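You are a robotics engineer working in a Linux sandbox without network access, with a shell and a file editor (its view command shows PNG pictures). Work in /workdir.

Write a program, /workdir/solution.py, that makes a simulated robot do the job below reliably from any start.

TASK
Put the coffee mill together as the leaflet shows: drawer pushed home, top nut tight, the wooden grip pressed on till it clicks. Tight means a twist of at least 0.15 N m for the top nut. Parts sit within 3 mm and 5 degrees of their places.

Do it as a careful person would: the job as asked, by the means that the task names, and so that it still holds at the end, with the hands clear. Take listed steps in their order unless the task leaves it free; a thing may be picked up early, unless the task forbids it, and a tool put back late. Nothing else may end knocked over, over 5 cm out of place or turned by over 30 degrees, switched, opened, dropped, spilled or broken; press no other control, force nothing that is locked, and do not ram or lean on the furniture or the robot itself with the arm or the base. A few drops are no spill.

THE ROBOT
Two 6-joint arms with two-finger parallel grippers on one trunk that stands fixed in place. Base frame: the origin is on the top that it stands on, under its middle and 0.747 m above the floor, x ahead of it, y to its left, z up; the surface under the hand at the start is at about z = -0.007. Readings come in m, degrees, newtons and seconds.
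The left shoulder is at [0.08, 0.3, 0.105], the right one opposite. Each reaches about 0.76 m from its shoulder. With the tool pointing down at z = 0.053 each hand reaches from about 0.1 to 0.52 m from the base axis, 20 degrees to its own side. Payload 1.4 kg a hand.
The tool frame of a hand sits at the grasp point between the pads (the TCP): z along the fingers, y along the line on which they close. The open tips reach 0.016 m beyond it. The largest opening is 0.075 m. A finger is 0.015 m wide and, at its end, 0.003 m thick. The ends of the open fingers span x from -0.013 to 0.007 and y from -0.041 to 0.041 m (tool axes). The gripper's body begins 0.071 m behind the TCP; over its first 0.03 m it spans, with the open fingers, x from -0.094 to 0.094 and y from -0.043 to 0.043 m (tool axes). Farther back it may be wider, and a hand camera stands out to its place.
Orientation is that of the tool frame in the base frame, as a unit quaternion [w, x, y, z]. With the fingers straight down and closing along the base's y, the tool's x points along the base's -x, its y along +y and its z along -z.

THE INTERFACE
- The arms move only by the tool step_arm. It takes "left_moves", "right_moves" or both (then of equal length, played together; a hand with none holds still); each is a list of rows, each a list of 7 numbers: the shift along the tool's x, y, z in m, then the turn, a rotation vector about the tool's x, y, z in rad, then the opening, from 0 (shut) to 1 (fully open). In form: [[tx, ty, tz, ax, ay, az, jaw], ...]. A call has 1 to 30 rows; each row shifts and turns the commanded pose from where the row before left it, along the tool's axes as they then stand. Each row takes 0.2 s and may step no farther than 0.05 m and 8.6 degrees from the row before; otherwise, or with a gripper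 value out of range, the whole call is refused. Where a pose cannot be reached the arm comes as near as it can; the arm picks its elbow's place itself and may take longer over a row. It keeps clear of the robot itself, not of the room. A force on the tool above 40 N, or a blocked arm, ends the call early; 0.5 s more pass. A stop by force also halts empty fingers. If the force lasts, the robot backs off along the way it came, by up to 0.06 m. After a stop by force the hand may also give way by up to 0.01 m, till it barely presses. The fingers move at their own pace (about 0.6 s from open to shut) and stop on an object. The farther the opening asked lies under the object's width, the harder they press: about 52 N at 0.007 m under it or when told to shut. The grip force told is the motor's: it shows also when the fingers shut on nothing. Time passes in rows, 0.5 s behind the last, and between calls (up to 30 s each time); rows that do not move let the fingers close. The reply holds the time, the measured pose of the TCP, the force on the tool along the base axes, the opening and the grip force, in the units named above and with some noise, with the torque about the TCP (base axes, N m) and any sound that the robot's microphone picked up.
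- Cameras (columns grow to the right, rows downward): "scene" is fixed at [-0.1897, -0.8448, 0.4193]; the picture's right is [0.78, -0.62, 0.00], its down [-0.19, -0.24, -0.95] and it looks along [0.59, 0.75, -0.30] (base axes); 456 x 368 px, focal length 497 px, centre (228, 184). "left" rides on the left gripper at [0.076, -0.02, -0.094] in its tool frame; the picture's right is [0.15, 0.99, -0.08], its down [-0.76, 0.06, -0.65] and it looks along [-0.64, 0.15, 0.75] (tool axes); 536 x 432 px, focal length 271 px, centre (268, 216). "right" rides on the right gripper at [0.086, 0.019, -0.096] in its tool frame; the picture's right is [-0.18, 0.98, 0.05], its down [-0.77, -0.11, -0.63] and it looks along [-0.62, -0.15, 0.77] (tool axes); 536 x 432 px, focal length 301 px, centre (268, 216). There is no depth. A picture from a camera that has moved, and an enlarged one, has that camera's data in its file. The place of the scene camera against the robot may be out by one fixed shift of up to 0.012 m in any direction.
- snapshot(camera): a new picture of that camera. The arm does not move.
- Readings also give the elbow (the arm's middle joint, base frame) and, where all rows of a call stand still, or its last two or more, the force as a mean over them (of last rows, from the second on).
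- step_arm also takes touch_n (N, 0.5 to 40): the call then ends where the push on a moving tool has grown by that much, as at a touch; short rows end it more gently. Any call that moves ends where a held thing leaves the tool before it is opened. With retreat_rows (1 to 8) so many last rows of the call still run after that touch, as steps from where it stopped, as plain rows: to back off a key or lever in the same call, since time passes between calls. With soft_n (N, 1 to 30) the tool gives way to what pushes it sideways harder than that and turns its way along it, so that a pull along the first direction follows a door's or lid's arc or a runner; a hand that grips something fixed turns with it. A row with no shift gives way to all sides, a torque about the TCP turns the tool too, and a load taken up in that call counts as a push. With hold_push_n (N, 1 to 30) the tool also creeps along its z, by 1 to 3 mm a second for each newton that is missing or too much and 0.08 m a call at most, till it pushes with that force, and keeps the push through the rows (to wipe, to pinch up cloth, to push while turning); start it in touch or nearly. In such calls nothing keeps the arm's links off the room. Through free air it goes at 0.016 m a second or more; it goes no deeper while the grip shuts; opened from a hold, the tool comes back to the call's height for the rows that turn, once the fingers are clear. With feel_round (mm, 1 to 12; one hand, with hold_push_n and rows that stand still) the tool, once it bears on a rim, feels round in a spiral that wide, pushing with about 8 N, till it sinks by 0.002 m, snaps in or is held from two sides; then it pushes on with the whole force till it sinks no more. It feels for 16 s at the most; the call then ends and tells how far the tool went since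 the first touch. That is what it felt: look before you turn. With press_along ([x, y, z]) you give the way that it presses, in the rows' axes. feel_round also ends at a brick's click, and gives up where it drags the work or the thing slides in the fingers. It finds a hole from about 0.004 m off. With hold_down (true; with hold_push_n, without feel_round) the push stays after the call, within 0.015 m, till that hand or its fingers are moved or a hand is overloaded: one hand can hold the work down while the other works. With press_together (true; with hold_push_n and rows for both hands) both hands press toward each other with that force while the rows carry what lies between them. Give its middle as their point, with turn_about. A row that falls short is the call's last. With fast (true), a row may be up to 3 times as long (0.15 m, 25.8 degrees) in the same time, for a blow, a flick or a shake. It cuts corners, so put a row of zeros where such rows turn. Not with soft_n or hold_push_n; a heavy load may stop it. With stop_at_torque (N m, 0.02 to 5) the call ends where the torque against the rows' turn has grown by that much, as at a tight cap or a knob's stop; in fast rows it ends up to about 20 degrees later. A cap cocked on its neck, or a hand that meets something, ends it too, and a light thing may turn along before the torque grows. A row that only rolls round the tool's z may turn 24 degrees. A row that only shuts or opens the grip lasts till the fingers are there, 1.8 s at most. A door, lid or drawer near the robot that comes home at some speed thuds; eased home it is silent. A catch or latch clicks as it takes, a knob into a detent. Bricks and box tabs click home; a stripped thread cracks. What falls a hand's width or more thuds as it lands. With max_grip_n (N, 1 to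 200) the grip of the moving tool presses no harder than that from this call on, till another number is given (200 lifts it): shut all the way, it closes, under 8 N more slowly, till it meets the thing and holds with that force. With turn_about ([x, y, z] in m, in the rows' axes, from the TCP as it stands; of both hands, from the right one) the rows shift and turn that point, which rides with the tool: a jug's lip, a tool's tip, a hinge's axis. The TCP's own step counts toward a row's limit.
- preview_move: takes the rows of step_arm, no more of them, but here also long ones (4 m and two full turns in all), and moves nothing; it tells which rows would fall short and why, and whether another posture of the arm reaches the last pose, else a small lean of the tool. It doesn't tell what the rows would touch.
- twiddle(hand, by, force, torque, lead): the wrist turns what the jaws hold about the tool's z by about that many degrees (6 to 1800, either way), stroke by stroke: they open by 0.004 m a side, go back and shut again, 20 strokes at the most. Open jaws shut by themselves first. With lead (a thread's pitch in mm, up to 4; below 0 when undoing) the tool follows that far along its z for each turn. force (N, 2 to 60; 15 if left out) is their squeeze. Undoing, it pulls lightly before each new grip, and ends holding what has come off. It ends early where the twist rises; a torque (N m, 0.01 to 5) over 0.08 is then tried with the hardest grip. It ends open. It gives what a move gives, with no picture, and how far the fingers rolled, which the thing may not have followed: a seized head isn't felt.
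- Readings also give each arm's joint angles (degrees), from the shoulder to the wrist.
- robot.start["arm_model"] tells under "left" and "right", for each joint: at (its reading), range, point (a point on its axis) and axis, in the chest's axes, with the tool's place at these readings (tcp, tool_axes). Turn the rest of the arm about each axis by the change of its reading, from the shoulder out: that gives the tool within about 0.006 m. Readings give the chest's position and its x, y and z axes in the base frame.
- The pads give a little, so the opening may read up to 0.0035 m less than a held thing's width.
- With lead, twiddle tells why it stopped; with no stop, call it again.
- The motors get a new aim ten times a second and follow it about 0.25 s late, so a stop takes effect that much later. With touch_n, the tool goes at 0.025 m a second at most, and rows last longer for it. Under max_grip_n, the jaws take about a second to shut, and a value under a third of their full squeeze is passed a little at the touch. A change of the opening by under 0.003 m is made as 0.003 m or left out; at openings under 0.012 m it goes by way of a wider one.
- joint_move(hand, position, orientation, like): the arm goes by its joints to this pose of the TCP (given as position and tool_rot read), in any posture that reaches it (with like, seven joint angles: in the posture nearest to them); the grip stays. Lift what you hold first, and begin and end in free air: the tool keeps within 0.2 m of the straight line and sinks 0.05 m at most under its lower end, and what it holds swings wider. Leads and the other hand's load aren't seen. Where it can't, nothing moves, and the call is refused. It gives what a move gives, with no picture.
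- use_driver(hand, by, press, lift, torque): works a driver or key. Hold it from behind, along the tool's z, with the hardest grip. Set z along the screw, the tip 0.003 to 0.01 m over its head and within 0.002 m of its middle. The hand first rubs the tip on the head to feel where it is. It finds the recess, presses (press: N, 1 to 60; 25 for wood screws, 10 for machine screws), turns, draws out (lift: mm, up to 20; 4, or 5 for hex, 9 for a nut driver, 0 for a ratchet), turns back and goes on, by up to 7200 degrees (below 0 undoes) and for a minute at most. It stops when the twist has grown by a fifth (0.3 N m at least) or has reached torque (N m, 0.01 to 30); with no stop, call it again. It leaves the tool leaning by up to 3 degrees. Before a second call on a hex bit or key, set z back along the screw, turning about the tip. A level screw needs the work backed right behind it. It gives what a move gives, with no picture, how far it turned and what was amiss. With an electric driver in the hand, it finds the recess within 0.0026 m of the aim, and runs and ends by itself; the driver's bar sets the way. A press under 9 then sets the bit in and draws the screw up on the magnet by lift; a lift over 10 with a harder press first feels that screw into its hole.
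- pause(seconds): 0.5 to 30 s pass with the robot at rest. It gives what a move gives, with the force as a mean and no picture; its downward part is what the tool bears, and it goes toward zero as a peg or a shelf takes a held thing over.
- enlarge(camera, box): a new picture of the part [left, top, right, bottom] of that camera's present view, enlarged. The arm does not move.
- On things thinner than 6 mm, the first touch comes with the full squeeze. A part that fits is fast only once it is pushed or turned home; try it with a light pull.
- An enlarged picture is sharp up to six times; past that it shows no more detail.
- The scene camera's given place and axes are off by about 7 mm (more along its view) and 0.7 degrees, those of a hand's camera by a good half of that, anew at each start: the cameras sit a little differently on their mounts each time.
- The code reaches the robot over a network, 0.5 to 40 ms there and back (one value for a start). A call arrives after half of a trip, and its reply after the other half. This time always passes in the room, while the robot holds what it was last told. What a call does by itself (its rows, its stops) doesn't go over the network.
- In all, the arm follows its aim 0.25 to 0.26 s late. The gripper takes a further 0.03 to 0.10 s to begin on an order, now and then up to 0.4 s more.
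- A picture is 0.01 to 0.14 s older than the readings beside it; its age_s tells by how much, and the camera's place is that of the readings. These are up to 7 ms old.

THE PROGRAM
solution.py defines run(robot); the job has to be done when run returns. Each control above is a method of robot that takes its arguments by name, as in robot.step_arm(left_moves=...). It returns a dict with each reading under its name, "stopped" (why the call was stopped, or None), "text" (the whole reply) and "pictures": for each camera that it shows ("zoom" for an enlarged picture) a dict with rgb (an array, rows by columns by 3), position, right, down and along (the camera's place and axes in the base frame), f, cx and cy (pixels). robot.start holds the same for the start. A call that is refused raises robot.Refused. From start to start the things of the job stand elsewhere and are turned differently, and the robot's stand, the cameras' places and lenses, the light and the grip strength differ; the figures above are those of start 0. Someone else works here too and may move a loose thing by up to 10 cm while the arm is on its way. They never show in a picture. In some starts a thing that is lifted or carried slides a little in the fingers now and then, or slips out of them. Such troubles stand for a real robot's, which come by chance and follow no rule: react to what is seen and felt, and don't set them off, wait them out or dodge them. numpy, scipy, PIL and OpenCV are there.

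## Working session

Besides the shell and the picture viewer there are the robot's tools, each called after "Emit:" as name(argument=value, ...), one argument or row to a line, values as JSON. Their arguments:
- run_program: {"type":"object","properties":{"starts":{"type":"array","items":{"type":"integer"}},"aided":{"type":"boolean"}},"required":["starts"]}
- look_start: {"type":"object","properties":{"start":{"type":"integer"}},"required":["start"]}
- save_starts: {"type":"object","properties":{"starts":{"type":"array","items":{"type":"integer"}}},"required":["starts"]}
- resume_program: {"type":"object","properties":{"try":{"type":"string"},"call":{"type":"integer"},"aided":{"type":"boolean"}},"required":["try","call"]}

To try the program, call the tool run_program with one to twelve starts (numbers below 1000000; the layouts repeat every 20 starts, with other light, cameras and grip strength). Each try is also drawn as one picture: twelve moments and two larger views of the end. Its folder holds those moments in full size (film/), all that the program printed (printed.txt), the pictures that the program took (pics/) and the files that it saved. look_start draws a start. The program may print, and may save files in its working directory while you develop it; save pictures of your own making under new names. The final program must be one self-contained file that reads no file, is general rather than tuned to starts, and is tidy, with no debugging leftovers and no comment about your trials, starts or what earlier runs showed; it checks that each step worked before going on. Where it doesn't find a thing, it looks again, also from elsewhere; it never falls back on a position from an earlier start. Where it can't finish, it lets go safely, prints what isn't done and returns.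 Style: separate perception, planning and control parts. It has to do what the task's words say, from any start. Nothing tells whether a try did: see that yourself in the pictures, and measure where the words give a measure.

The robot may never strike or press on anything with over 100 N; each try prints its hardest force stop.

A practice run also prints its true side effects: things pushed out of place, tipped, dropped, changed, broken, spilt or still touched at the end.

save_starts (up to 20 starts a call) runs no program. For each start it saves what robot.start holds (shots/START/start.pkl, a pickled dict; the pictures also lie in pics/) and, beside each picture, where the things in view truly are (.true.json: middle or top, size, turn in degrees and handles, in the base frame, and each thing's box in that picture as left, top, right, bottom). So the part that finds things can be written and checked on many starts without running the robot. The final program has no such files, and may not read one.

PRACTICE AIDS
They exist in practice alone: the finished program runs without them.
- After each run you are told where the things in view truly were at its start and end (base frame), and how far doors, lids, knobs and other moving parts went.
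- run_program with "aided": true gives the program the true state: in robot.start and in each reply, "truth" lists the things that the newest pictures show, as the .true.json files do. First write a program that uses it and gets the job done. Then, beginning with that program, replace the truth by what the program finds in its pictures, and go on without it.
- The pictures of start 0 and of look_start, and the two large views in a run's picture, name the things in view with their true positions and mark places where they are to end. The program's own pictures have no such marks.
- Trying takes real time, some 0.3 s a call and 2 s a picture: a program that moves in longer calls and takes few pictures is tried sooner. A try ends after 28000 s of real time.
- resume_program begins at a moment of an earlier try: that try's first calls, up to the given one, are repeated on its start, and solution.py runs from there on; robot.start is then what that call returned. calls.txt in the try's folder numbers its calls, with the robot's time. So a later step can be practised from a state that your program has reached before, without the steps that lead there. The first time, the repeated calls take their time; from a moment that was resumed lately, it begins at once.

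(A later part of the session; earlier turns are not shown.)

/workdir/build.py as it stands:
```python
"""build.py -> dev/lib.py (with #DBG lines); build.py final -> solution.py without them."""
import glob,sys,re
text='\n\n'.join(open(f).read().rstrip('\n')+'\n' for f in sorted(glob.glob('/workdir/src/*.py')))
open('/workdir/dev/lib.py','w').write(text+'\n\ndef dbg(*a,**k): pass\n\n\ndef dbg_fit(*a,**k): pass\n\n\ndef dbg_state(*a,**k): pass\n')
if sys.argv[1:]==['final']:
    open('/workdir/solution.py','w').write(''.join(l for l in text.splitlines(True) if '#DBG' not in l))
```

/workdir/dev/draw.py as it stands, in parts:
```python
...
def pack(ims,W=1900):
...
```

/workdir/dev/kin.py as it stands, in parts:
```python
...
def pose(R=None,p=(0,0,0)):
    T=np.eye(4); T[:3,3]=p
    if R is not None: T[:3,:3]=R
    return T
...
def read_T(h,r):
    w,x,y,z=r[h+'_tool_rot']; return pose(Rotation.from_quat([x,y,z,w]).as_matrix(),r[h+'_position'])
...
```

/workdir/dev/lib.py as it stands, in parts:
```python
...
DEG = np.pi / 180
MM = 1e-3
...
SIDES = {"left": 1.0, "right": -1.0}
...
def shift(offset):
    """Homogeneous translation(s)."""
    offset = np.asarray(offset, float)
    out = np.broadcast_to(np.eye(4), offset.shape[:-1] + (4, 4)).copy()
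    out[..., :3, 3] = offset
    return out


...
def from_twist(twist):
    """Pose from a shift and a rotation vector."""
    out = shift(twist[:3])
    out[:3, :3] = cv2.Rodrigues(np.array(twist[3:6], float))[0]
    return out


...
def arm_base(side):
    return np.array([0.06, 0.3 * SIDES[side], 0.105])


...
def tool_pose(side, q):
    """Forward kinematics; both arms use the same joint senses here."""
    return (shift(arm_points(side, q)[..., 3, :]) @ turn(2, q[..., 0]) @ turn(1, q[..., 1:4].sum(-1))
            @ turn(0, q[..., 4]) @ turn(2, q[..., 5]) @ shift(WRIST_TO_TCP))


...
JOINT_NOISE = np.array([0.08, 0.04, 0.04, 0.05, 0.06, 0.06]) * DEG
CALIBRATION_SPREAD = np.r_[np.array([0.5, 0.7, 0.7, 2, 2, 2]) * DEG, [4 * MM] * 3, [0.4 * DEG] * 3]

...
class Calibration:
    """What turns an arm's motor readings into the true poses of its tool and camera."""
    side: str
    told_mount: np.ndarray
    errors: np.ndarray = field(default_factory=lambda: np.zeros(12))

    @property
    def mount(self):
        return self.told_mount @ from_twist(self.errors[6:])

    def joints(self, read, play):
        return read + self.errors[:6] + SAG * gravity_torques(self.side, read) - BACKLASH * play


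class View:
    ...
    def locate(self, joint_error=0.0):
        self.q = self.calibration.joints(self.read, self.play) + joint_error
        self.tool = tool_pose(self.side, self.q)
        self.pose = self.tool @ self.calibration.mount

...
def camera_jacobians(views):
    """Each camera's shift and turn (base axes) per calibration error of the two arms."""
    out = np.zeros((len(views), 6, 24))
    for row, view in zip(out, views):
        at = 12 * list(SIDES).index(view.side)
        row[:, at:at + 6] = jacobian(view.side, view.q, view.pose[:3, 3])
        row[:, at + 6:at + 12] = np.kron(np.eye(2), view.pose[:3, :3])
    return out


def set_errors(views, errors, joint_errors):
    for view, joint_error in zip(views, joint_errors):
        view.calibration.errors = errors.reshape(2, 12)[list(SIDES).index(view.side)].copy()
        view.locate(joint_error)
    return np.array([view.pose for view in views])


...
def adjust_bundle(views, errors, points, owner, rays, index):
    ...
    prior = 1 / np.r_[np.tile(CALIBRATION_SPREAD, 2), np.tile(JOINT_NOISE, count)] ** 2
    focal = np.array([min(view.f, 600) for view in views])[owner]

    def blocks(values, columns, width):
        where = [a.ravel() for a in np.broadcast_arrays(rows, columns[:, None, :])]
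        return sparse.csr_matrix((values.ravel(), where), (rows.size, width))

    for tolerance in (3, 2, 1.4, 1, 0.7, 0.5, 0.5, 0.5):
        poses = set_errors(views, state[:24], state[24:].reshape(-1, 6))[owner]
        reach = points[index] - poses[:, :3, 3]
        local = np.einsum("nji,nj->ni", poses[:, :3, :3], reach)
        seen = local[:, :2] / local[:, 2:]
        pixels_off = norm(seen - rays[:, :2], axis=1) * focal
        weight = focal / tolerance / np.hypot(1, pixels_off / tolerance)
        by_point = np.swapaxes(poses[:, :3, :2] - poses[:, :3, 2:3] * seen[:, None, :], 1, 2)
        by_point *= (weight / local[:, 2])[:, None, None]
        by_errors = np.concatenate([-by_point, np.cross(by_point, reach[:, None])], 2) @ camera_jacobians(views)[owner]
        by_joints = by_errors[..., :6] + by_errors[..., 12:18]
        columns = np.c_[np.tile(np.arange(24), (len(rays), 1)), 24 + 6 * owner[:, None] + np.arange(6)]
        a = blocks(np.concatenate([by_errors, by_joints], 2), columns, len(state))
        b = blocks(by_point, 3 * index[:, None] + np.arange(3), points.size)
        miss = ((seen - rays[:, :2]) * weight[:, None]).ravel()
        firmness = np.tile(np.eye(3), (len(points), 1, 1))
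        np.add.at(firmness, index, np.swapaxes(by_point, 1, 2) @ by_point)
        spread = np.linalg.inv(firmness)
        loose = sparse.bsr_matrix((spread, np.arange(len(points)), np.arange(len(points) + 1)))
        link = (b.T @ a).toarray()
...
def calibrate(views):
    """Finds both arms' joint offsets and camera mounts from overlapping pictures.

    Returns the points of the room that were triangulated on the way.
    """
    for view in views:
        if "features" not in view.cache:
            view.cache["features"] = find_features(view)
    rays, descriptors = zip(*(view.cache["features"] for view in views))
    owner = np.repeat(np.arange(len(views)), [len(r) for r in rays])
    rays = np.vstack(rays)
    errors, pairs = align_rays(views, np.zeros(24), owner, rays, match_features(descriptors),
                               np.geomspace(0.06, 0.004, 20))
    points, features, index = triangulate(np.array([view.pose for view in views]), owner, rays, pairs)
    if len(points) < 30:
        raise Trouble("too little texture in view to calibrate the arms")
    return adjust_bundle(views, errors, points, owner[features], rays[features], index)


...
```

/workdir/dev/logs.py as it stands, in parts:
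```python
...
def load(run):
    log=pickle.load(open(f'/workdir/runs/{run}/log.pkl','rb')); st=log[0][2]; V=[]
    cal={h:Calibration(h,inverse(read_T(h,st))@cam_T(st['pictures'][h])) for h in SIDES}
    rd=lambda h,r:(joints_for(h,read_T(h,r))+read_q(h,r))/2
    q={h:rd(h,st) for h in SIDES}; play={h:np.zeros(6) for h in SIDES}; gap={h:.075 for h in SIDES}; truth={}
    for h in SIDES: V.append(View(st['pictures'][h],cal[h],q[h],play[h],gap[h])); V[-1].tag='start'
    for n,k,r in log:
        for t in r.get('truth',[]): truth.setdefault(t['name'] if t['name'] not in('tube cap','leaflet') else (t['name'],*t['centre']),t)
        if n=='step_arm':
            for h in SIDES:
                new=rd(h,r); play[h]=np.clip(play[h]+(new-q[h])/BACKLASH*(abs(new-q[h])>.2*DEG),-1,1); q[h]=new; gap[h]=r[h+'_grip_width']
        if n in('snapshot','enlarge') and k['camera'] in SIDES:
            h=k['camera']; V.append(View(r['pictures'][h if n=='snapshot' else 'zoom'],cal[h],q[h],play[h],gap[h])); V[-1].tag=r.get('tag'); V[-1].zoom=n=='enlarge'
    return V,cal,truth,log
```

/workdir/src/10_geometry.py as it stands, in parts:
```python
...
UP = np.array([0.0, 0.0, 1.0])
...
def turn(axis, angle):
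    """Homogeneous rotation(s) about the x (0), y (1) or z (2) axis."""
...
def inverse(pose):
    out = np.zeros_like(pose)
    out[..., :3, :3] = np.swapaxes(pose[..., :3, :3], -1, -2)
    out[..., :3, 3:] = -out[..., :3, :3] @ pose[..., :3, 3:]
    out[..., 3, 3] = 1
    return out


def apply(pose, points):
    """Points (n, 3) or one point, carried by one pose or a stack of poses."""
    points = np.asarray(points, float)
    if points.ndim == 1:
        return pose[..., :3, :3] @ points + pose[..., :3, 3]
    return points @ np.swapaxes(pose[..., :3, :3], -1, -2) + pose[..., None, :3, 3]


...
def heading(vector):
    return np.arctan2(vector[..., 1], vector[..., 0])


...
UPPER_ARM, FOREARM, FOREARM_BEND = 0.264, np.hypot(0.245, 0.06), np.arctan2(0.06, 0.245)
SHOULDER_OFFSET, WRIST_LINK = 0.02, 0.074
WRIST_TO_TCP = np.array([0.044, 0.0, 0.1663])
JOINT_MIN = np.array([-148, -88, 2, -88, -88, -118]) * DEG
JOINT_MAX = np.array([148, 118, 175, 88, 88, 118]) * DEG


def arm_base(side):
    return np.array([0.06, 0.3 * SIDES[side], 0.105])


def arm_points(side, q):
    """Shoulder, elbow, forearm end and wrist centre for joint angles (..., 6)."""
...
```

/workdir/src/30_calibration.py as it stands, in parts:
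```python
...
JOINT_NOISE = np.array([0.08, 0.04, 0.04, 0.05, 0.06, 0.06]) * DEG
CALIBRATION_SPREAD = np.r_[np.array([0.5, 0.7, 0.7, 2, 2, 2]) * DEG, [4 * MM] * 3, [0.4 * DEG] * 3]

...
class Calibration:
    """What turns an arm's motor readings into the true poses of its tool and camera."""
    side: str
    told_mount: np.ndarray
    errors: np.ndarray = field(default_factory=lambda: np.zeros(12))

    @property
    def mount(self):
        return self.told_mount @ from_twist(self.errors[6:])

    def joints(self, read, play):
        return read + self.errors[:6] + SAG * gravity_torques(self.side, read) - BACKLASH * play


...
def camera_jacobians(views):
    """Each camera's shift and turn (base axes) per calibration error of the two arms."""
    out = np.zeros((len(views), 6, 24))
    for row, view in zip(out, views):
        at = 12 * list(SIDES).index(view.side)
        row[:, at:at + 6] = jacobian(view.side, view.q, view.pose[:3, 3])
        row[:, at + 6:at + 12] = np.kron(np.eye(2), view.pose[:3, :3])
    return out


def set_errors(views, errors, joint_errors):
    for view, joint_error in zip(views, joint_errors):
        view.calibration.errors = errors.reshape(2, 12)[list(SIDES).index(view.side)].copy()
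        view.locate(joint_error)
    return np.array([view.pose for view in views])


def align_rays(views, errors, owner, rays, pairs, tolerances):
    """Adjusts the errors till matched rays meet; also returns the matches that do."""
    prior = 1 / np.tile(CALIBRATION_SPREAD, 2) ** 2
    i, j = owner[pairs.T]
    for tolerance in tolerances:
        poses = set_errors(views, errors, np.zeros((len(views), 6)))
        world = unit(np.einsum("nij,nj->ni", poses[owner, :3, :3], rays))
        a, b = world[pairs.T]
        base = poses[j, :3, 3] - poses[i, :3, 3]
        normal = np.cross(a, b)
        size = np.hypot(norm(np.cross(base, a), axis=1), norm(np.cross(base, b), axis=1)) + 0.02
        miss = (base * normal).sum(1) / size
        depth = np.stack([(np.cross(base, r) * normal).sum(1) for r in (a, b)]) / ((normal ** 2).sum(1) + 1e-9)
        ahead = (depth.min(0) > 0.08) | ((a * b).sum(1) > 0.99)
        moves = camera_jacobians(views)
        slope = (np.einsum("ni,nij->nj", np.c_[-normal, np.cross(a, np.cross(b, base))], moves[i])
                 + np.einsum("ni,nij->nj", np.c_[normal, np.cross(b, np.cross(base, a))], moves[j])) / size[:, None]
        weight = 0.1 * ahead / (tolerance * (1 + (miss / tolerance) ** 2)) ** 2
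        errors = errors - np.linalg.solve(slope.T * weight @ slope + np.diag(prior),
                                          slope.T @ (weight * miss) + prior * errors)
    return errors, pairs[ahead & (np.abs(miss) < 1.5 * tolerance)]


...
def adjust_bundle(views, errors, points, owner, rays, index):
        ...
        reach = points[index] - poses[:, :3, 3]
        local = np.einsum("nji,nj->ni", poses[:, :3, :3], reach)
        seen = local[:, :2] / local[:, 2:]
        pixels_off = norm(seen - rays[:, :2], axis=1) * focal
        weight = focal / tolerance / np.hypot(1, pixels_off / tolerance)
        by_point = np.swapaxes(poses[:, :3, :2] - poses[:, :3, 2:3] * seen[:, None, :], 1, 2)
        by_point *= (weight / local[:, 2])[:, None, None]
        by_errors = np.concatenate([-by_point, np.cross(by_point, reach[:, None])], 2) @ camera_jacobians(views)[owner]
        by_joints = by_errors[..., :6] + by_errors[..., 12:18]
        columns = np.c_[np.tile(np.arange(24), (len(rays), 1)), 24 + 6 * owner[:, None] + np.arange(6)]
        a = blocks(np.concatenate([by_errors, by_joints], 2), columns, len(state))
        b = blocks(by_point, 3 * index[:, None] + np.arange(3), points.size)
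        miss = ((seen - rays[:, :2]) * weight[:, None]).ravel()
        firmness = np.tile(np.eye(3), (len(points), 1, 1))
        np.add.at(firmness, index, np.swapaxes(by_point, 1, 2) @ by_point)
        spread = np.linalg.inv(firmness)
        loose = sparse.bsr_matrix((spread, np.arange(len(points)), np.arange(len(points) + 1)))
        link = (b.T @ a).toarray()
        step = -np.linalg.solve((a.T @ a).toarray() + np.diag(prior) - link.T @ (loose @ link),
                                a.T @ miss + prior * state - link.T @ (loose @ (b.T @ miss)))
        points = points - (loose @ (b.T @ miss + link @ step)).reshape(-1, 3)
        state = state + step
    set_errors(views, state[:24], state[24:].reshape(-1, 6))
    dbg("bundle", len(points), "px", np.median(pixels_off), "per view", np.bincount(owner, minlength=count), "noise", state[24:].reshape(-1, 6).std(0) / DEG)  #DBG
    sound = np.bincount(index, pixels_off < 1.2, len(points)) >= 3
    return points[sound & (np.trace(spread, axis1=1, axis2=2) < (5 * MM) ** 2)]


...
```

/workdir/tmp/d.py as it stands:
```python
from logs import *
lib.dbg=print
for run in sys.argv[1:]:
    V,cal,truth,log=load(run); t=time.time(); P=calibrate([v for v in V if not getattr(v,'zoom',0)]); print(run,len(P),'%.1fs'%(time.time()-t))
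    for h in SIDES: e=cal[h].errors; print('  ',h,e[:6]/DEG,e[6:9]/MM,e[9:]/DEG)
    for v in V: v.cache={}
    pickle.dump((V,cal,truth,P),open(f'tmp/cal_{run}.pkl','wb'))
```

View /workdir/tmp/m.png

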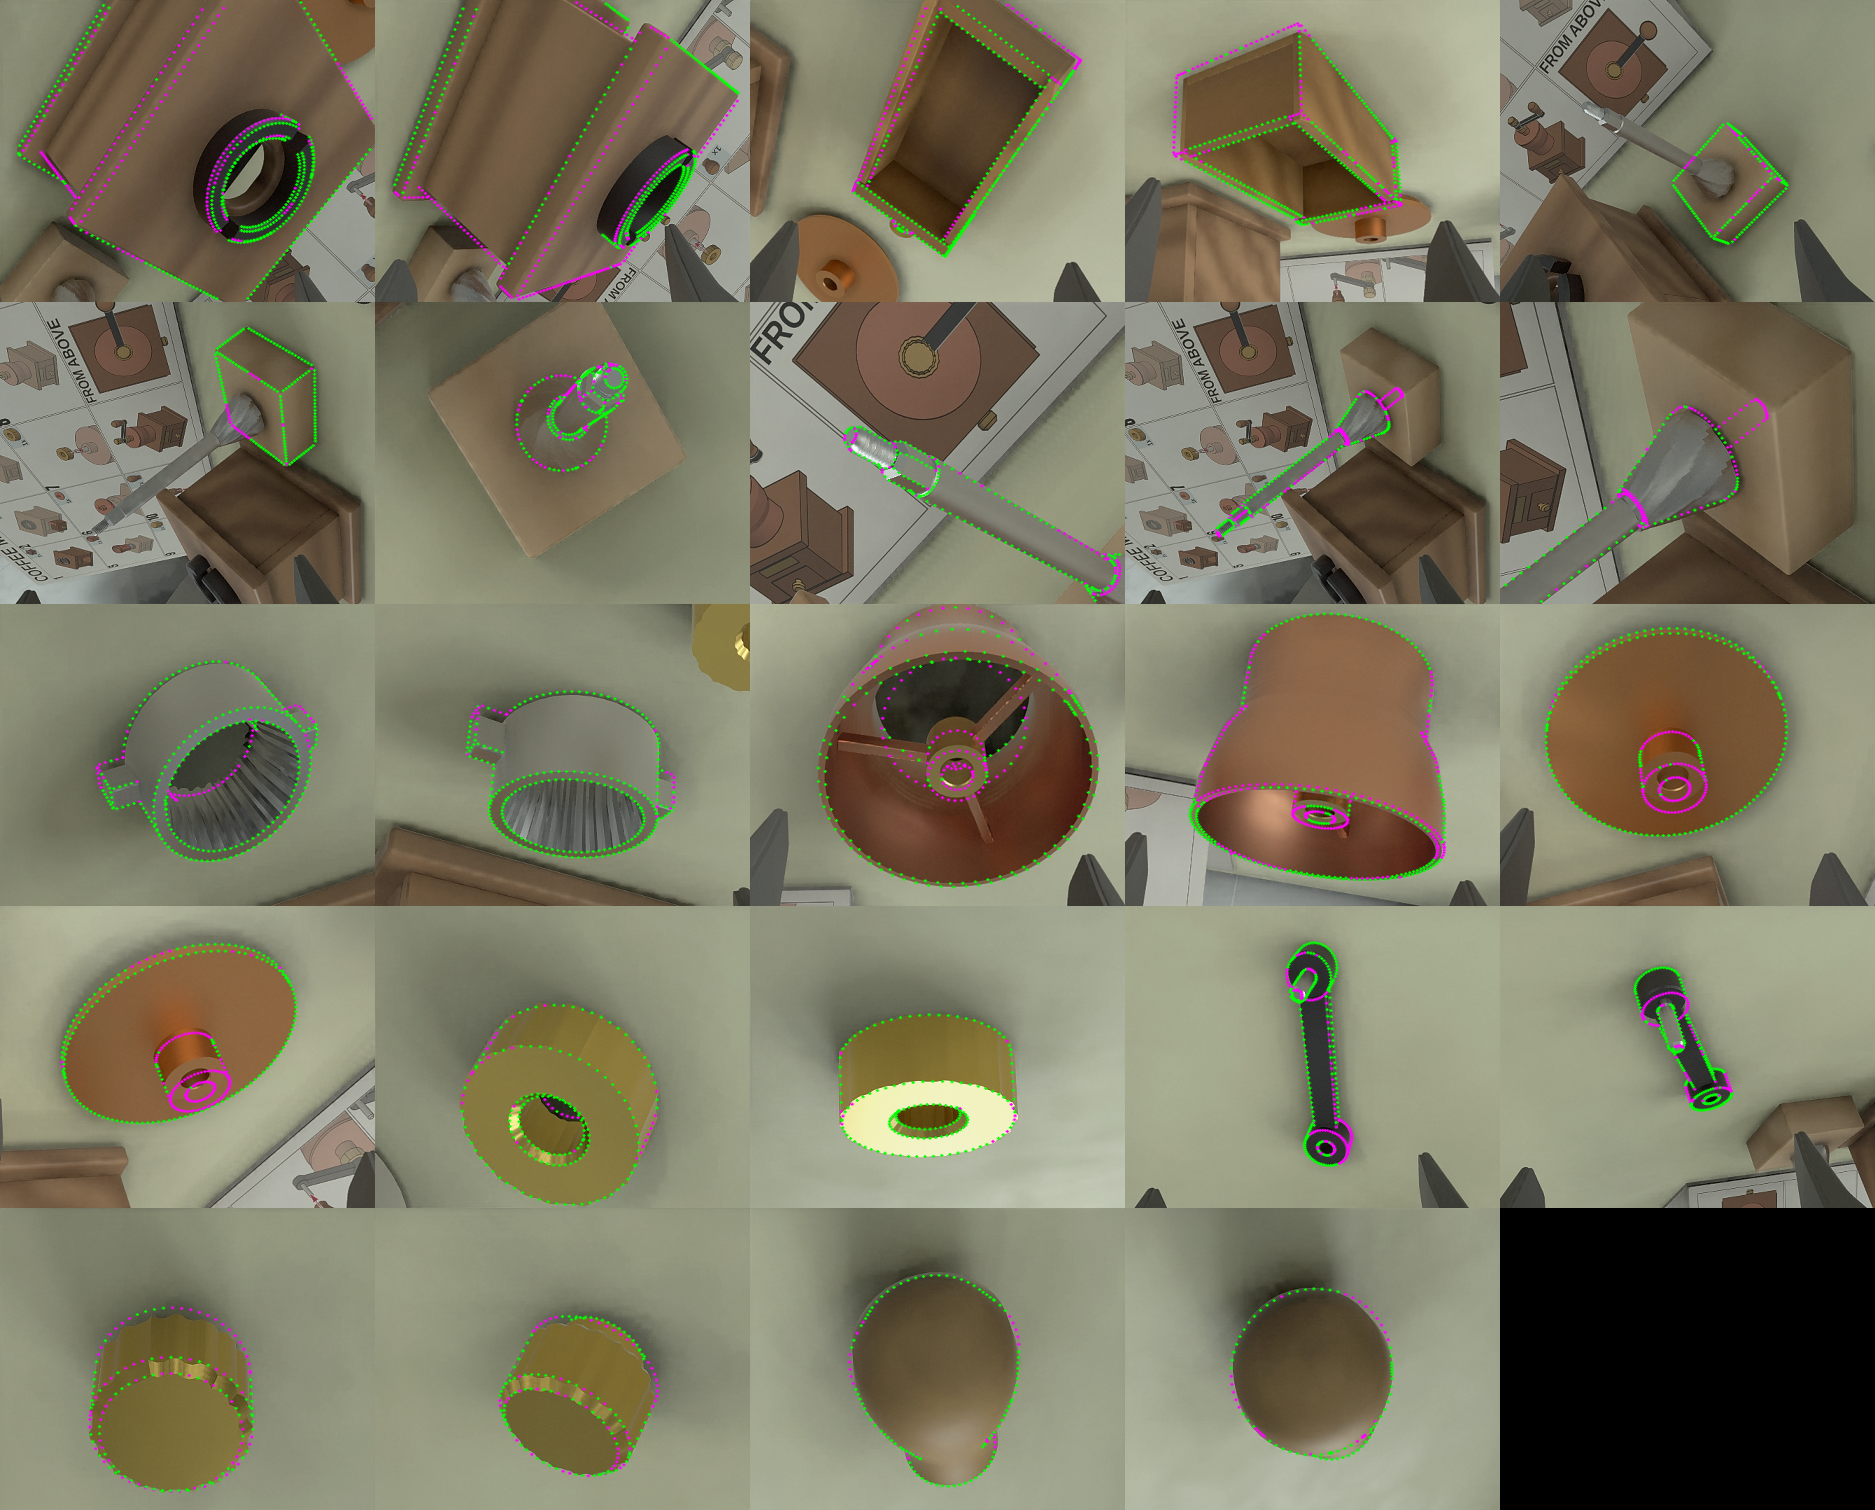

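```bash
cd /workdir && cat dev/ba0.py && cat > tmp/g.py <<'E'
from logs import *
for s in (6,8,13,16,1,9):
    V,cal,truth,P=pickle.load(open(f'tmp/cal_009_start{s}.pkl','rb'))
    print(s,len(V),len(P),[k for k in truth if isinstance(k,str)])
    for h in SIDES: e=cal[h].errors; print('  ',h,e[:6]/DEG,e[6:9]/MM,e[9:]/DEG)
log=pickle.load(open('runs/009_start6/log.pkl','rb')); st=log[0][2]
print({k:v for k,v in st.items() if k not in('pictures','truth','text')})
E
./py tmp/g.py
```

```text
import sys,pickle,cv2,time; sys.path.insert(0,'/workdir/dev')
from kin import *
import scipy.sparse as sp
from scipy.sparse.linalg import spsolve
def load(run):
    log=pickle.load(open(f'/workdir/runs/{run}/log.pkl','rb')); st=log[0][2]; V=[]; last=st
    prevq={h:read_q(h,st) for h in SIDE}; mv={h:np.zeros(6) for h in SIDE}
    for h in SIDE: V.append(dict(h=h,q=ik(h,read_T(h,st)),p=st['pictures'][h],mv=mv[h]))
    V.append(dict(h='scene',p=st['pictures']['scene']))
    for n,k,r in log[1:]:
        if n=='step_arm': last=r
        if n=='snapshot':
            h=k['camera']; q=(ik(h,read_T(h,last))+read_q(h,last))/2; V.append(dict(h=h,q=q,p=r['pictures'][h],mv=q-prevq[h])); prevq[h]=q
    return st,V
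def main(run):
    st,V=load(run); sift=cv2.SIFT_create(1500,contrastThreshold=0.02)
    masks={}
    for h in SIDE:
        A=np.array([v['p']['rgb'].mean(2) for v in V if v['h']==h]); m=np.percentile(A,70,axis=0)<105; m[:185]=0
        masks[h]=(1-cv2.dilate(m.astype(np.uint8),np.ones((13,13))))*255
    for v in V:
        p=v['p']; g=cv2.cvtColor(p['rgb'],cv2.COLOR_RGB2GRAY); kp,de=sift.detectAndCompute(g,masks.get(v['h']))
        uv=np.array([k.pt for k in kp])-0.25+0.5; v['n']=(uv-[p['cx'],p['cy']])/p['f']; v['de']=np.sqrt(de/de.sum(1,keepdims=True)); v['T']=cam_T(p)
    par={}
    def find(a):
        while par.setdefault(a,a)!=a: par[a]=par[par[a]]; a=par[a]
        return a
    for i,a in enumerate(V):
        for j,b in enumerate(V[:i]):
            S=a['de']@b['de'].T; o=S.argmax(1); s1=S.max(1); mut=S.argmax(0)[o]==np.arange(len(o)); S[np.arange(len(o)),o]=0; s2=S.max(1)
            k=np.where(mut&((1-s1)<0.55*(1-s2)))[0]
            if len(k)<20: continue
            E,m=cv2.findEssentialMat(a['n'][k],b['n'][o[k]],np.eye(3),cv2.RANSAC,0.999,1/280)
            if m is None or m.sum()<18: continue
            for x in k[m.ravel()>0]: par[find((i,x))]=find((j,o[x]))
    tr={}
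    for a in list(par): tr.setdefault(find(a),[]).append(a)
    tr=[t for t in tr.values() if len(t)>=4 and len({i for i,_ in t})==len(t)]
    P=[];obs=[]
    for t in tr:
        A=np.zeros((3,3));b=np.zeros(3);ds=[]
        for i,x in t:
            d=V[i]['T'][:3,:3]@[*V[i]['n'][x],1]; d/=np.linalg.norm(d); M=np.eye(3)-np.outer(d,d); A+=M; b+=M@V[i]['T'][:3,3]; ds.append(d)
        X=np.linalg.solve(A,b); e=[np.dot(d,(X-V[i]['T'][:3,3])/np.linalg.norm(X-V[i]['T'][:3,3])) for d,(i,_) in zip(ds,t)]
        if min(e)<np.cos(10*D) or np.linalg.eigvalsh(A)[0]/len(t)<0.003: continue
        for i,x in t: obs.append((i,len(P),*V[i]['n'][x]))
        P.append(X)
    P=np.array(P); obs=np.array(obs); ci=obs[:,0].astype(int); pi=obs[:,1].astype(int); T=np.array([v['T'] for v in V]); T0=T.copy(); n=len(V)
    for it in range(30):
        c=np.einsum('nji,nj->ni',T[ci,:3,:3],P[pi]-T[ci,:3,3]); u=c[:,:2]/c[:,2:]; r=(u-obs[:,2:])*280
        sc=max(0.5,20*0.7**it); e=np.linalg.norm(r,axis=1); w=1/np.sqrt(1+(e/sc)**2)/sc
        Jc=np.zeros((len(c),2,3)); Jc[:,0,0]=Jc[:,1,1]=1/c[:,2]; Jc[:,:,2]=-u/c[:,2:]; Jc*=280
        Jp=Jc@T[ci,:3,:3].transpose(0,2,1); Jr=np.cross(Jc,c[:,None,:])
        Jall=np.concatenate([-Jp,Jr,Jp],2)*w[:,None,None]
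        cols=np.concatenate([ci[:,None]*6+np.arange(6),6*n+pi[:,None]*3+np.arange(3)],1)
        J=sp.csr_matrix((Jall.ravel(),(np.repeat(np.arange(2*len(c)),9),np.repeat(cols,2,0).ravel())))
        pw=np.r_[np.tile([1/0.05**2]*3+[1/0.5**2]*3,n),np.full(P.size,1.0)]
        pr=np.r_[np.concatenate([np.r_[T[i,:3,3]-T0[i,:3,3],rotvec(T0[i,:3,:3].T@T[i,:3,:3])] for i in range(n)]),np.zeros(P.size)]
        d=-spsolve((J.T@J+sp.diags(pw)).tocsc(),J.T@(r*w[:,None]).ravel()+pw*pr)
        for i in range(n): T[i,:3,3]+=d[6*i:6*i+3]; T[i,:3,:3]=T[i,:3,:3]@rot(d[6*i+3:6*i+6])
        P+=d[6*n:].reshape(-1,3)
    print(len(P),len(obs),'median px',np.median(e))
    H=(J.T@J).tocsr()
    out=[dict(h=v['h'],q=v.get('q'),mv=v.get('mv'),T0=T0[i],T=T[i],n=int(((ci==i)&(e<1)).sum()),H=H[6*i:6*i+6,6*i:6*i+6].toarray()) for i,v in enumerate(V)]
    print([o['n'] for o in out]); pickle.dump((out,P),open(f'/workdir/tmp/ba_{run}.pkl','wb'))
if __name__=='__main__':
    for r in sys.argv[1:]: main(r)
6 46 1005 ['mill body', 'mill drawer', 'burr shaft', 'ring burr', 'copper hopper', 'hopper lid', 'thrust collar', 'crank', 'top nut', 'crank grip', 'burr holder', 'scrap tray', 'dose stand', 'bean tube']
   left [ 0.77  0.3  -0.29  2.97 -1.93 -1.11] [ 1.27 -0.69  4.91] [-0.43  0.11 -0.01]
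   right [ 1.25  0.16 -0.31 -0.93 -0.74 -0.22] [ 6.82  0.65 -0.87] [0.01 0.4  0.12]
8 46 1423 ['mill body', 'mill drawer', 'burr shaft', 'ring burr', 'copper hopper', 'hopper lid', 'thrust collar', 'crank', 'top nut', 'crank grip', 'burr holder', 'dose stand', 'bean tube', 'grinder brush']
   left [ 2.24  0.4   0.49 -0.27  1.07  2.58] [  2.6   -1.07 -10.21] [ 0.01 -0.17 -0.05]
   right [ 1.12  0.33 -0.45 -4.31 -1.56  0.44] [ 5.16 -3.53  0.9 ] [ 0.26 -0.22 -0.36]
13 46 818 ['mill body', 'mill drawer', 'burr shaft', 'ring burr', 'copper hopper', 'hopper lid', 'thrust collar', 'crank', 'top nut', 'crank grip', 'burr holder', 'dose stand', 'bean tube', 'scrap tray']
   left [-0.45  0.15 -0.26  1.31 -0.62 -0.85] [ 1.69 -0.07  6.41] [-0.34  0.1  -0.03]
   right [-0.59  0.05  0.22  1.31 -1.62 -3.05] [-3.77 -1.16  3.62] [-0.12  0.03 -0.01]
16 46 954 ['mill body', 'mill drawer', 'burr shaft', 'ring burr', 'copper hopper', 'hopper lid', 'thrust collar', 'crank', 'top nut', 'crank grip', 'scrap tray', 'water filter', 'filter housing', 'burr holder', 'stained cartridge', 'centring cap']
   left [-0.42  0.09  0.52 -1.66  0.3   0.27] [ 1.   -7.05  1.99] [-0.05  0.15  0.09]
   right [-1.3   0.39  0.36 -0.47 -2.65  0.35] [ 5.91 -3.47  5.3 ] [ 0.03  0.12 -0.06]
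1 46 1302 ['mill body', 'mill drawer', 'burr shaft', 'ring burr', 'copper hopper', 'hopper lid', 'thrust collar', 'crank', 'top nut', 'crank grip', 'burr holder', 'dose stand', 'scrap tray', 'bean tube', 'centring cap', 'filter housing', 'stained cartridge']
   left [-0.8  -0.33  0.21 -3.21 -1.49 -2.7 ] [-5.3   0.28 -7.33] [-0.29 -0.15 -0.14]
   right [-0.71  0.13 -0.23 -2.67 -1.51  0.61] [-3.61 -0.61  0.74] [ 0.31 -0.31 -0.12]
9 46 1006 ['mill body', 'mill drawer', 'burr shaft', 'ring burr', 'copper hopper', 'hopper lid', 'thrust collar', 'crank', 'top nut', 'crank grip', 'burr holder', 'dose stand', 'scrap tray']
   left [ 0.46  0.32  0.34  1.05 -1.89 -1.64] [-1.27 -2.43 -4.6 ] [0.44 0.25 0.17]
   right [ 0.88  0.32 -0.04 -0.86 -0.08  2.3 ] [ 1.95 -0.81  3.51] [ 0.31 -0.03  0.06]
{'stopped': None, 't': 0.0, 'left_position': [0.3974, 0.2931, 0.1184], 'left_tool_rot': [-0.003, -0.001, 1.0, -0.007], 'left_ft_force': [-0.3, -0.1, -0.5], 'left_wrist_torque': [-0.04, -0.01, -0.01], 'left_grip_width': 0.075, 'left_gripper_force': 0.0, 'left_joint angles': [0.7, 24.8, 0.0, 75.8, 79.7, 89.2, 0.8], 'left_elbow': [0.1911, 0.2981, 0.345], 'right_position': [0.3974, -0.2937, 0.1249], 'right_tool_rot': [-0.007, 0.002, 1.0, 0.006], 'right_ft_force': [-0.7, -0.6, 0.5], 'right_wrist_torque': [-0.01, 0.01, -0.04], 'right_grip_width': 0.075, 'right_gripper_force': 0.0, 'right_joint angles': [0.6, 25.4, 0.0, 73.6, 81.7, 89.3, 0.8], 'right_elbow': [0.1929, -0.2989, 0.3441], 'chest position': [-0.0, -0.0, 0.105], 'chest axes': [[1.0, 0.0, 0.0], [0.0, 1.0, 0.0], [0.0, 0.0, 1.0]], 'arm_model': {'left': {'at': [0.67, 24.83, 0.0, 75.77, 79.65, 89.2, 0.81], 'range': [[-148.0, 173.0], [-88.0, 118.0], [0.0, 0.0], [2.0, 175.0], [-88.0, 88.0], [2.0, 178.0], [-118.0, 118.0]], 'point': [[0.06, 0.3, -0.0409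], [0.08, 0.2997, 0.0], [0.08, 0.2997, 0.0], [0.1908, 0.2984, 0.2396], [0.4427, 0.2955, 0.2536], [0.4819, 0.295, 0.1794], [0.4422, 0.295, 0.1443]], 'axis': [[0.0, 0.0, -1.0], [0.0118, 0.9999, 0.0], [0.0, 0.0, 0.0], [0.0118, 0.9999, 0.0], [0.0118, 0.9999, 0.0], [0.9999, -0.0118, -0.0044], [0.0045, 0.0139, 0.9999]], 'slides': [False, False, False, False, False, False, False], 'tcp': [0.3976, 0.2931, 0.0135], 'tool_axes': [[-1.0, -0.0024, 0.0046], [-0.0024, 0.9999, -0.0139], [-0.0045, -0.0139, -0.9999]]}, 'right': {'at': [0.61, 25.4, 0.0, 73.62, 81.75, 89.28, 0.81], 'range': [[-148.0, 173.0], [-88.0, 118.0], [0.0, 0.0], [2.0, 175.0], [-88.0, 88.0], [2.0, 178.0], [-118.0, 118.0]], 'point': [[0.06, -0.3, -0.0409], [0.08, -0.2998, 0.0], [0.08, -0.2998, 0.0], [0.1932, -0.2986, 0.2385], [0.4446, -0.2959, 0.2594], [0.4831, -0.2955, 0.1849], [0.4431, -0.2955, 0.1501]], 'axis': [[0.0, 0.0, 1.0], [-0.0106, 0.9999, 0.0], [0.0, 0.0, 0.0], [-0.0106, 0.9999, 0.0], [-0.0106, 0.9999, 0.0], [-0.9999, -0.0106, 0.0133], [-0.0135, 0.0124, -0.9998]], 'slides': [False, False, False, False, False, False, False], 'tcp': [0.3974, -0.2937, 0.0197], 'tool_axes': [[-0.9999, 0.0035, 0.0135], [0.0036, 0.9999, 0.0123], [-0.0135, 0.0124, -0.9998]]}}}
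```

```bash
cd /workdir && cat > tmp/h.py <<'E'
import sys,re
src=open('dev/lib.py').read()
src=src.replace("[4 * MM] * 3, [0.4 * DEG] * 3]","[4 * MM] * 3, [0.4 * DEG] * 3,[5*MM]*3,[.5*DEG,.5*DEG,.001*DEG]]")
src=src.replace("np.zeros(12))","np.zeros(18))").replace("self.errors[6:])","self.errors[6:12])")
src=src.replace("self.tool = tool_pose(self.side, self.q)","b=arm_base(self.side); self.tool = shift(b)@from_twist(self.calibration.errors[12:])@shift(-b)@tool_pose(self.side, self.q)")
src=src.replace("(len(views), 6, 24)","(len(views), 6, 36)").replace("at = 12 * list","at = 18 * list")
src=src.replace("        row[:, at + 6:at + 12] = np.kron(np.eye(2), view.pose[:3, :3])\n","        row[:, at + 6:at + 12] = np.kron(np.eye(2), view.pose[:3, :3])\n        row[:,at+12:at+18]=np.eye(6); row[:3,at+15:at+18]=np.cross(np.eye(3),view.pose[:3,3]-arm_base(view.side)).T\n")
src=src.replace("reshape(2, 12)","reshape(2, 18)").replace("state[:24]","state[:36]").replace("state[24:]","state[36:]").replace("by_errors[..., 12:18]","by_errors[..., 18:24]").replace("np.arange(24), (len(rays), 1)), 24 +","np.arange(36), (len(rays), 1)), 36 +").replace("np.zeros(24)","np.zeros(36)")
open('tmp/lib18.py','w').write(src)
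sys.path.insert(0,'tmp'); import lib18; sys.modules['lib']=lib18
from logs import *
lib18.dbg=print
for run in sys.argv[1:]:
    V,cal,truth,log=load(run); t=time.time(); P=calibrate([v for v in V if not getattr(v,'zoom',0)]); print(run,len(P),'%.1fs'%(time.time()-t))
    for h in SIDES: e=cal[h].errors; print('  ',h,e[:6]/DEG,e[6:9]/MM,e[9:12]/DEG,'base',e[12:15]/MM,e[15:]/DEG)
E
./py tmp/h.py 009_start6 005_start6 009_start8 009_start13 009_start16 009_start1 009_start9 | cut -c1-200 | sed 's/per view.*noise/noise/'
```

```text
bundle 1202 px 0.24931971159665425 per view [ 64  17 262 155 144  58 128  36 170  32 223  58 191 138 252 218 179 158 128  56  75  33  61  26 144  66 171  64 180  77 218 154 194 218 237 251 148 183 101
009_start6 994 5.7s
   left [ 0.01  0.27 -0.7   3.28 -1.91 -1.12] [ 1.16 -0.42  4.44] [-0.39  0.13 -0.01] base [ 4.6   0.07 -1.5 ] [0.05 0.15 0.  ]
   right [ 0.48  0.22  0.14 -1.28 -0.71 -0.22] [ 6.79  0.27 -0.37] [-0.04  0.42  0.1 ] base [-4.6  -0.07  1.5 ] [ 0.11 -0.15  0.  ]
bundle 1628 px 0.3860196043667924 per view [ 20  11 207 216 313 199 262 245 244 266 256 261 239 321 262 304 247 187 238 171 263 323 237 326 253 311 261 200 173 105 217 189 194 218 276 215 267 218 161 
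 203 218 179 156 194 221 213 156 147 163 210 184 192 170 123 189 224 201 152 163 167 167  92 155 140] noise [0.04 0.02 0.01 0.02 0.04 0.03]
005_start6 1036 14.6s
   left [ 0.01  0.16 -0.44  3.14 -1.94 -1.22] [ 1.36 -0.21  3.72] [-0.41  0.09  0.08] base [ 4.77  0.22 -1.52] [0.05 0.16 0.  ]
   right [ 0.49  0.3  -0.06 -1.17 -0.76 -0.28] [ 7.01 -0.26  0.29] [-0.04  0.32  0.12] base [-4.78 -0.22  1.52] [ 0.11 -0.16  0.  ]
bundle 1639 px 0.28187082879199654 per view [143  77 302 259 285 138   5  30 211  91 162  35 153 248 370 323 199 196  87  42  74  38 118  18 196  22 323 258 230 182 252 288 111 179 202 251 167 194 104
009_start8 1398 7.0s
   left [ 0.94  0.48  0.34 -0.12  1.09  2.57] [  2.57  -0.97 -10.29] [ 0.01 -0.17 -0.04] base [ 7.08 -0.28 -2.16] [ 0.14 -0.32  0.  ]
   right [-0.2   0.06 -0.13 -4.52 -1.54  0.43] [ 5.04 -3.53  1.31] [ 0.28 -0.2  -0.34] base [-7.08  0.28  2.16] [ 0.09  0.32 -0.  ]
bundle 1007 px 0.2727106120887622 per view [ 14  26 176 189  99  88  65  20  97   9 156  48 190 251 221 300 143 215  81  20  63  17  60  13  80  30 113  62 143  68 168 214 133 215 197 207 100 135  48 
009_start13 819 5.1s
   left [-0.04  0.19 -0.15  1.22 -0.59 -0.87] [ 1.69 -0.3   6.62] [-0.35  0.09 -0.02] base [-2.3   0.26  0.42] [ 0.05 -0.06 -0.  ]
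   right [-0.2   0.06  0.06  1.42 -1.66 -3.03] [-3.82 -1.06  3.47] [-0.09  0.04 -0.01] base [ 2.3  -0.26 -0.42] [-0.1   0.06 -0.  ]
bundle 1140 px 0.2662239190152442 per view [  9  33 139 180 115  74 117  18  77  43 158  83 267 149 281 254 243 196 136  48 106  34  69  30 146  66  71 101  85  96 272 161 219 226 251 287 126 215 160 
009_start16 939 5.4s
   left [ 0.24  0.1   0.32 -1.58  0.34  0.27] [ 0.88 -7.14  2.08] [0.01 0.16 0.07] base [-3.33  1.58  0.71] [-0.01  0.31  0.  ]
   right [-0.59  0.58  0.45 -0.63 -2.69  0.42] [ 5.85 -4.17  5.69] [-0.01  0.16 -0.1 ] base [ 3.33 -1.58 -0.71] [-0.06 -0.31 -0.  ]
bundle 1572 px 0.2965794714143408 per view [ 59  38 245 259 186  42  63 104 268  20 231 115 238 304 309 318 210 279 110 113 121 107 112  84 115 101 217 120 243  77 233 347 234 288 362 302 221 201 105 
009_start1 1307 6.5s
   left [-0.28 -0.33 -0.28 -2.95 -1.52 -2.74] [-5.37  0.04 -7.34] [-0.22 -0.19 -0.13] base [-2.75  2.34  0.06] [-0.07  0.42 -0.  ]
   right [-0.01  0.46 -0.2  -2.81 -1.5   0.73] [-3.56 -2.04  1.7 ] [ 0.19 -0.23 -0.23] base [ 2.75 -2.34 -0.06] [ 0.07 -0.41 -0.  ]
bundle 1189 px 0.2628394115552003 per view [ 26  40 188 189  87  57  75  44 124  49 158  83 246 181 302 222 198 183 132  61 112  34  75  21 123  71 114  76 126  77 166 197 212 220 260 280 138 186  96 
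009_start9 996 5.8s
   left [-0.1   0.45  0.5   0.91 -1.9  -1.65] [-1.23 -2.76 -4.4 ] [0.38 0.24 0.19] base [2.62 0.26 0.37] [-0.08 -0.18 -0.  ]
   right [ 0.37  0.3  -0.28 -0.69 -0.07  2.3 ] [ 1.96 -0.64  3.44] [ 0.35 -0.02  0.07] base [-2.62 -0.26 -0.37] [0.04 0.18 0.  ]
```

```bash
cd /workdir && python3 - <<'E'
import re
p='src/10_geometry.py'; s=open(p).read()
i=s.index('def arm_base(side)')
s=s[:i]+'''def arm_points(q):
    """Shoulder, elbow, forearm end and wrist centre in the arm's own frame, for joint angles (..., 6)."""
    pitch = np.stack([q[..., 1] * 0 + np.pi / 2, q[..., 1], q[..., 1] + q[..., 2] - FOREARM_BEND,
                      q[..., 1:4].sum(-1)], -1)
    lengths = np.array([SHOULDER_OFFSET, UPPER_ARM, FOREARM, WRIST_LINK])
    out, up = np.cumsum(lengths * np.sin(pitch), -1), np.cumsum(lengths * np.cos(pitch), -1)
    return np.stack([out * np.cos(q[..., :1]), out * np.sin(q[..., :1]), up], -1)


def tool_pose(q):
    """Forward kinematics; both arms use the same joint senses here."""
    return (shift(arm_points(q)[..., 3, :]) @ turn(2, q[..., 0]) @ turn(1, q[..., 1:4].sum(-1))
            @ turn(0, q[..., 4]) @ turn(2, q[..., 5]) @ shift(WRIST_TO_TCP))


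def joints_for(pose):
    """Inverse kinematics, elbow up; NaN where the pose is out of reach."""
    wrist = apply(pose, -WRIST_TO_TCP)
    yaw = heading(wrist)
    local = turn(2, -yaw) @ pose
    pitch = np.arctan2(local[..., 0, 2], local[..., 2, 2]) % (2 * np.pi)
    out = np.hypot(wrist[..., 0], wrist[..., 1]) - SHOULDER_OFFSET - WRIST_LINK * np.sin(pitch)
    up = wrist[..., 2] - WRIST_LINK * np.cos(pitch)
    cosine = (out ** 2 + up ** 2 - UPPER_ARM ** 2 - FOREARM ** 2) / (2 * UPPER_ARM * FOREARM)
    bend = np.arccos(np.where(np.abs(cosine) < 0.985, cosine, np.nan))
    shoulder = np.arctan2(out, up) - np.arctan2(FOREARM * np.sin(bend), UPPER_ARM + FOREARM * cosine)
    elbow = bend + FOREARM_BEND
    return np.stack([yaw, shoulder, elbow, pitch - shoulder - elbow,
                     -np.arcsin(np.clip(local[..., 1, 2], -1, 1)),
                     np.arctan2(local[..., 1, 0], local[..., 1, 1])], -1)


def jacobian(q, point):
    """Velocity of a point that rides on the tool, and the tool's spin, per joint."""
    shoulder, elbow, forearm, wrist = arm_points(q)
    frame = turn(2, q[0]) @ turn(1, q[1:4].sum())
    axes = np.array([UP, frame[:3, 1], frame[:3, 1], frame[:3, 1], frame[:3, 0],
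                     (frame @ turn(0, q[4]))[:3, 2]])
    origins = np.array([np.zeros(3), shoulder, elbow, forearm, wrist, wrist])
    return np.vstack([np.cross(axes, point - origins).T, axes.T])


def gravity_torques(q):
    """Rough torque that the arm's own weight puts on each joint."""
    points = arm_points(q)
    middles = (points[1:] + points[:-1]) / 2
    hand = apply(tool_pose(q), [-0.04, 0, -0.11])
    torques = np.zeros(6)
    for last, (point, mass) in enumerate(zip([*middles, points[3], hand], [1.2, 0.9, 0.45, 0.35, 0.7]), 2):
        torques[:last] -= 9.81 * mass * jacobian(q, point)[2, :last]
    return torques
'''
s=s.replace("JOINT_MAX = np.array([148, 118, 175, 88, 88, 118]) * DEG\n","JOINT_MAX = np.array([148, 118, 175, 88, 88, 118]) * DEG\nARM_BASES = {side: shift([0.06, 0.3 * sign, 0.105]) for side, sign in SIDES.items()}\n")
open(p,'w').write(s)
p='src/30_calibration.py'; s=open(p).read()
s=s.replace("CALIBRATION_SPREAD = np.r_[np.array([0.5, 0.7, 0.7, 2, 2, 2]) * DEG, [4 * MM] * 3, [0.4 * DEG] * 3]",
"""ERROR_SPREAD = np.tile(np.r_[np.array([0.7, 0.5, 0.5, 2, 2, 2]) * DEG,  # joint offsets
                             [4 * MM] * 3, [0.4 * DEG] * 3,  # camera mount
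                             [4 * MM] * 3, np.array([0.4, 0.4, 0.01]) * DEG], 2)  # arm base
ERRORS = len(ERROR_SPREAD)""")
s=s.replace("""    told_mount: np.ndarray
    errors: np.ndarray = field(default_factory=lambda: np.zeros(12))
""","""    told_base: np.ndarray
    told_mount: np.ndarray
    errors: np.ndarray = field(default_factory=lambda: np.zeros(ERRORS // 2))
""").replace("""from_twist(self.errors[6:])
""","""from_twist(self.errors[6:12])

    @property
    def base(self):
        return self.told_base @ from_twist(self.errors[12:])
""").replace("gravity_torques(self.side, read)","gravity_torques(read)").replace("self.tool = tool_pose(self.side, self.q)","self.tool = self.calibration.base @ tool_pose(self.q)")
i=s.index("    out = np.zeros((len(views), 6, 24))"); j=s.index("def set_errors")
s=s[:i]+'''    out = np.zeros((len(views), 6, 2, ERRORS // 2))
    for row, view in zip(out, views):
        reach = apply(inverse(view.calibration.base), view.pose[:3, 3])
        by_base = np.eye(6)
        by_base[:3, 3:] = np.cross(np.eye(3), reach).T
        row[:, list(SIDES).index(view.side)] = np.c_[jacobian(view.q, reach), np.kron(np.eye(2), view.pose[:3, :3]),
                                                     by_base]
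    return out.reshape(-1, 6, ERRORS)


'''+s[j:]
s=s.replace("reshape(2, 12)","reshape(2, -1)").replace("np.tile(CALIBRATION_SPREAD, 2)","ERROR_SPREAD").replace("state[:24]","state[:ERRORS]").replace("state[24:]","state[ERRORS:]").replace("np.zeros(24)","np.zeros(ERRORS)")
s=s.replace("by_errors[..., :6] + by_errors[..., 12:18]","by_errors.reshape(len(rays), 2, 2, -1)[..., :6].sum(2)").replace("np.arange(24), (len(rays), 1)), 24 +","np.arange(ERRORS), (len(rays), 1)), ERRORS +")
s=s.replace(''', "per view", np.bincount(owner, minlength=count)''','')
open(p,'w').write(s)
p='dev/logs.py'; s=open(p).read()
s=s.replace("Calibration(h,","Calibration(h,ARM_BASES[h],").replace("joints_for(h,read_T(h,r))","joints_for(inverse(ARM_BASES[h])@read_T(h,r))")
open(p,'w').write(s)
E
python3 build.py; ./py tmp/d.py 005_start6 009_start6 009_start8 009_start13 009_start16 009_start1 009_start9 | grep -v '^  ' ; cat > tmp/g.py <<'E'
from logs import *
import draw
ims=[]
for s in (6,8,13,16,1,9):
    V,cal,truth,P=pickle.load(open(f'tmp/cal_009_start{s}.pkl','rb'))
    im=np.full((420,620,3),255,np.uint8)
    for p in P:
        c=(255,0,0) if abs(p[2]-truth['mill body']['foot_top_z'][0])<.005 else (0,0,255) if p[2]<0 else (0,int(min(255,p[2]*1000)),0)
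        cv2.circle(im,(int(310-p[1]*300),int(340-p[0]*300)),1,c,-1)
    cv2.circle(im,(310,340),5,(0,0,0)); im[-1]=0; im[:,-1]=0
    ims.append(im)
cv2.imwrite('tmp/m.png',draw.pack(ims)[...,::-1])
E
./py tmp/g.py
```

```text
bundle 1629 px 0.38618130955985064 noise [0.04 0.02 0.01 0.02 0.04 0.03]
005_start6 1035 14.7s
bundle 1202 px 0.24867987518806203 noise [0.06 0.01 0.02 0.03 0.04 0.02]
009_start6 993 5.6s
bundle 1638 px 0.2811605872697975 noise [0.09 0.05 0.03 0.06 0.08 0.06]
009_start8 1395 6.5s
bundle 1006 px 0.27305448019315115 noise [0.03 0.01 0.01 0.02 0.03 0.01]
009_start13 816 5.0s
bundle 1140 px 0.26611477726926325 noise [0.07 0.01 0.02 0.02 0.04 0.02]
009_start16 939 5.6s
bundle 1572 px 0.2963944065964921 noise [0.08 0.02 0.03 0.04 0.05 0.04]
009_start1 1308 6.4s
bundle 1189 px 0.26259158662295207 noise [0.05 0.01 0.02 0.02 0.04 0.02]
009_start9 996 6.1s
```

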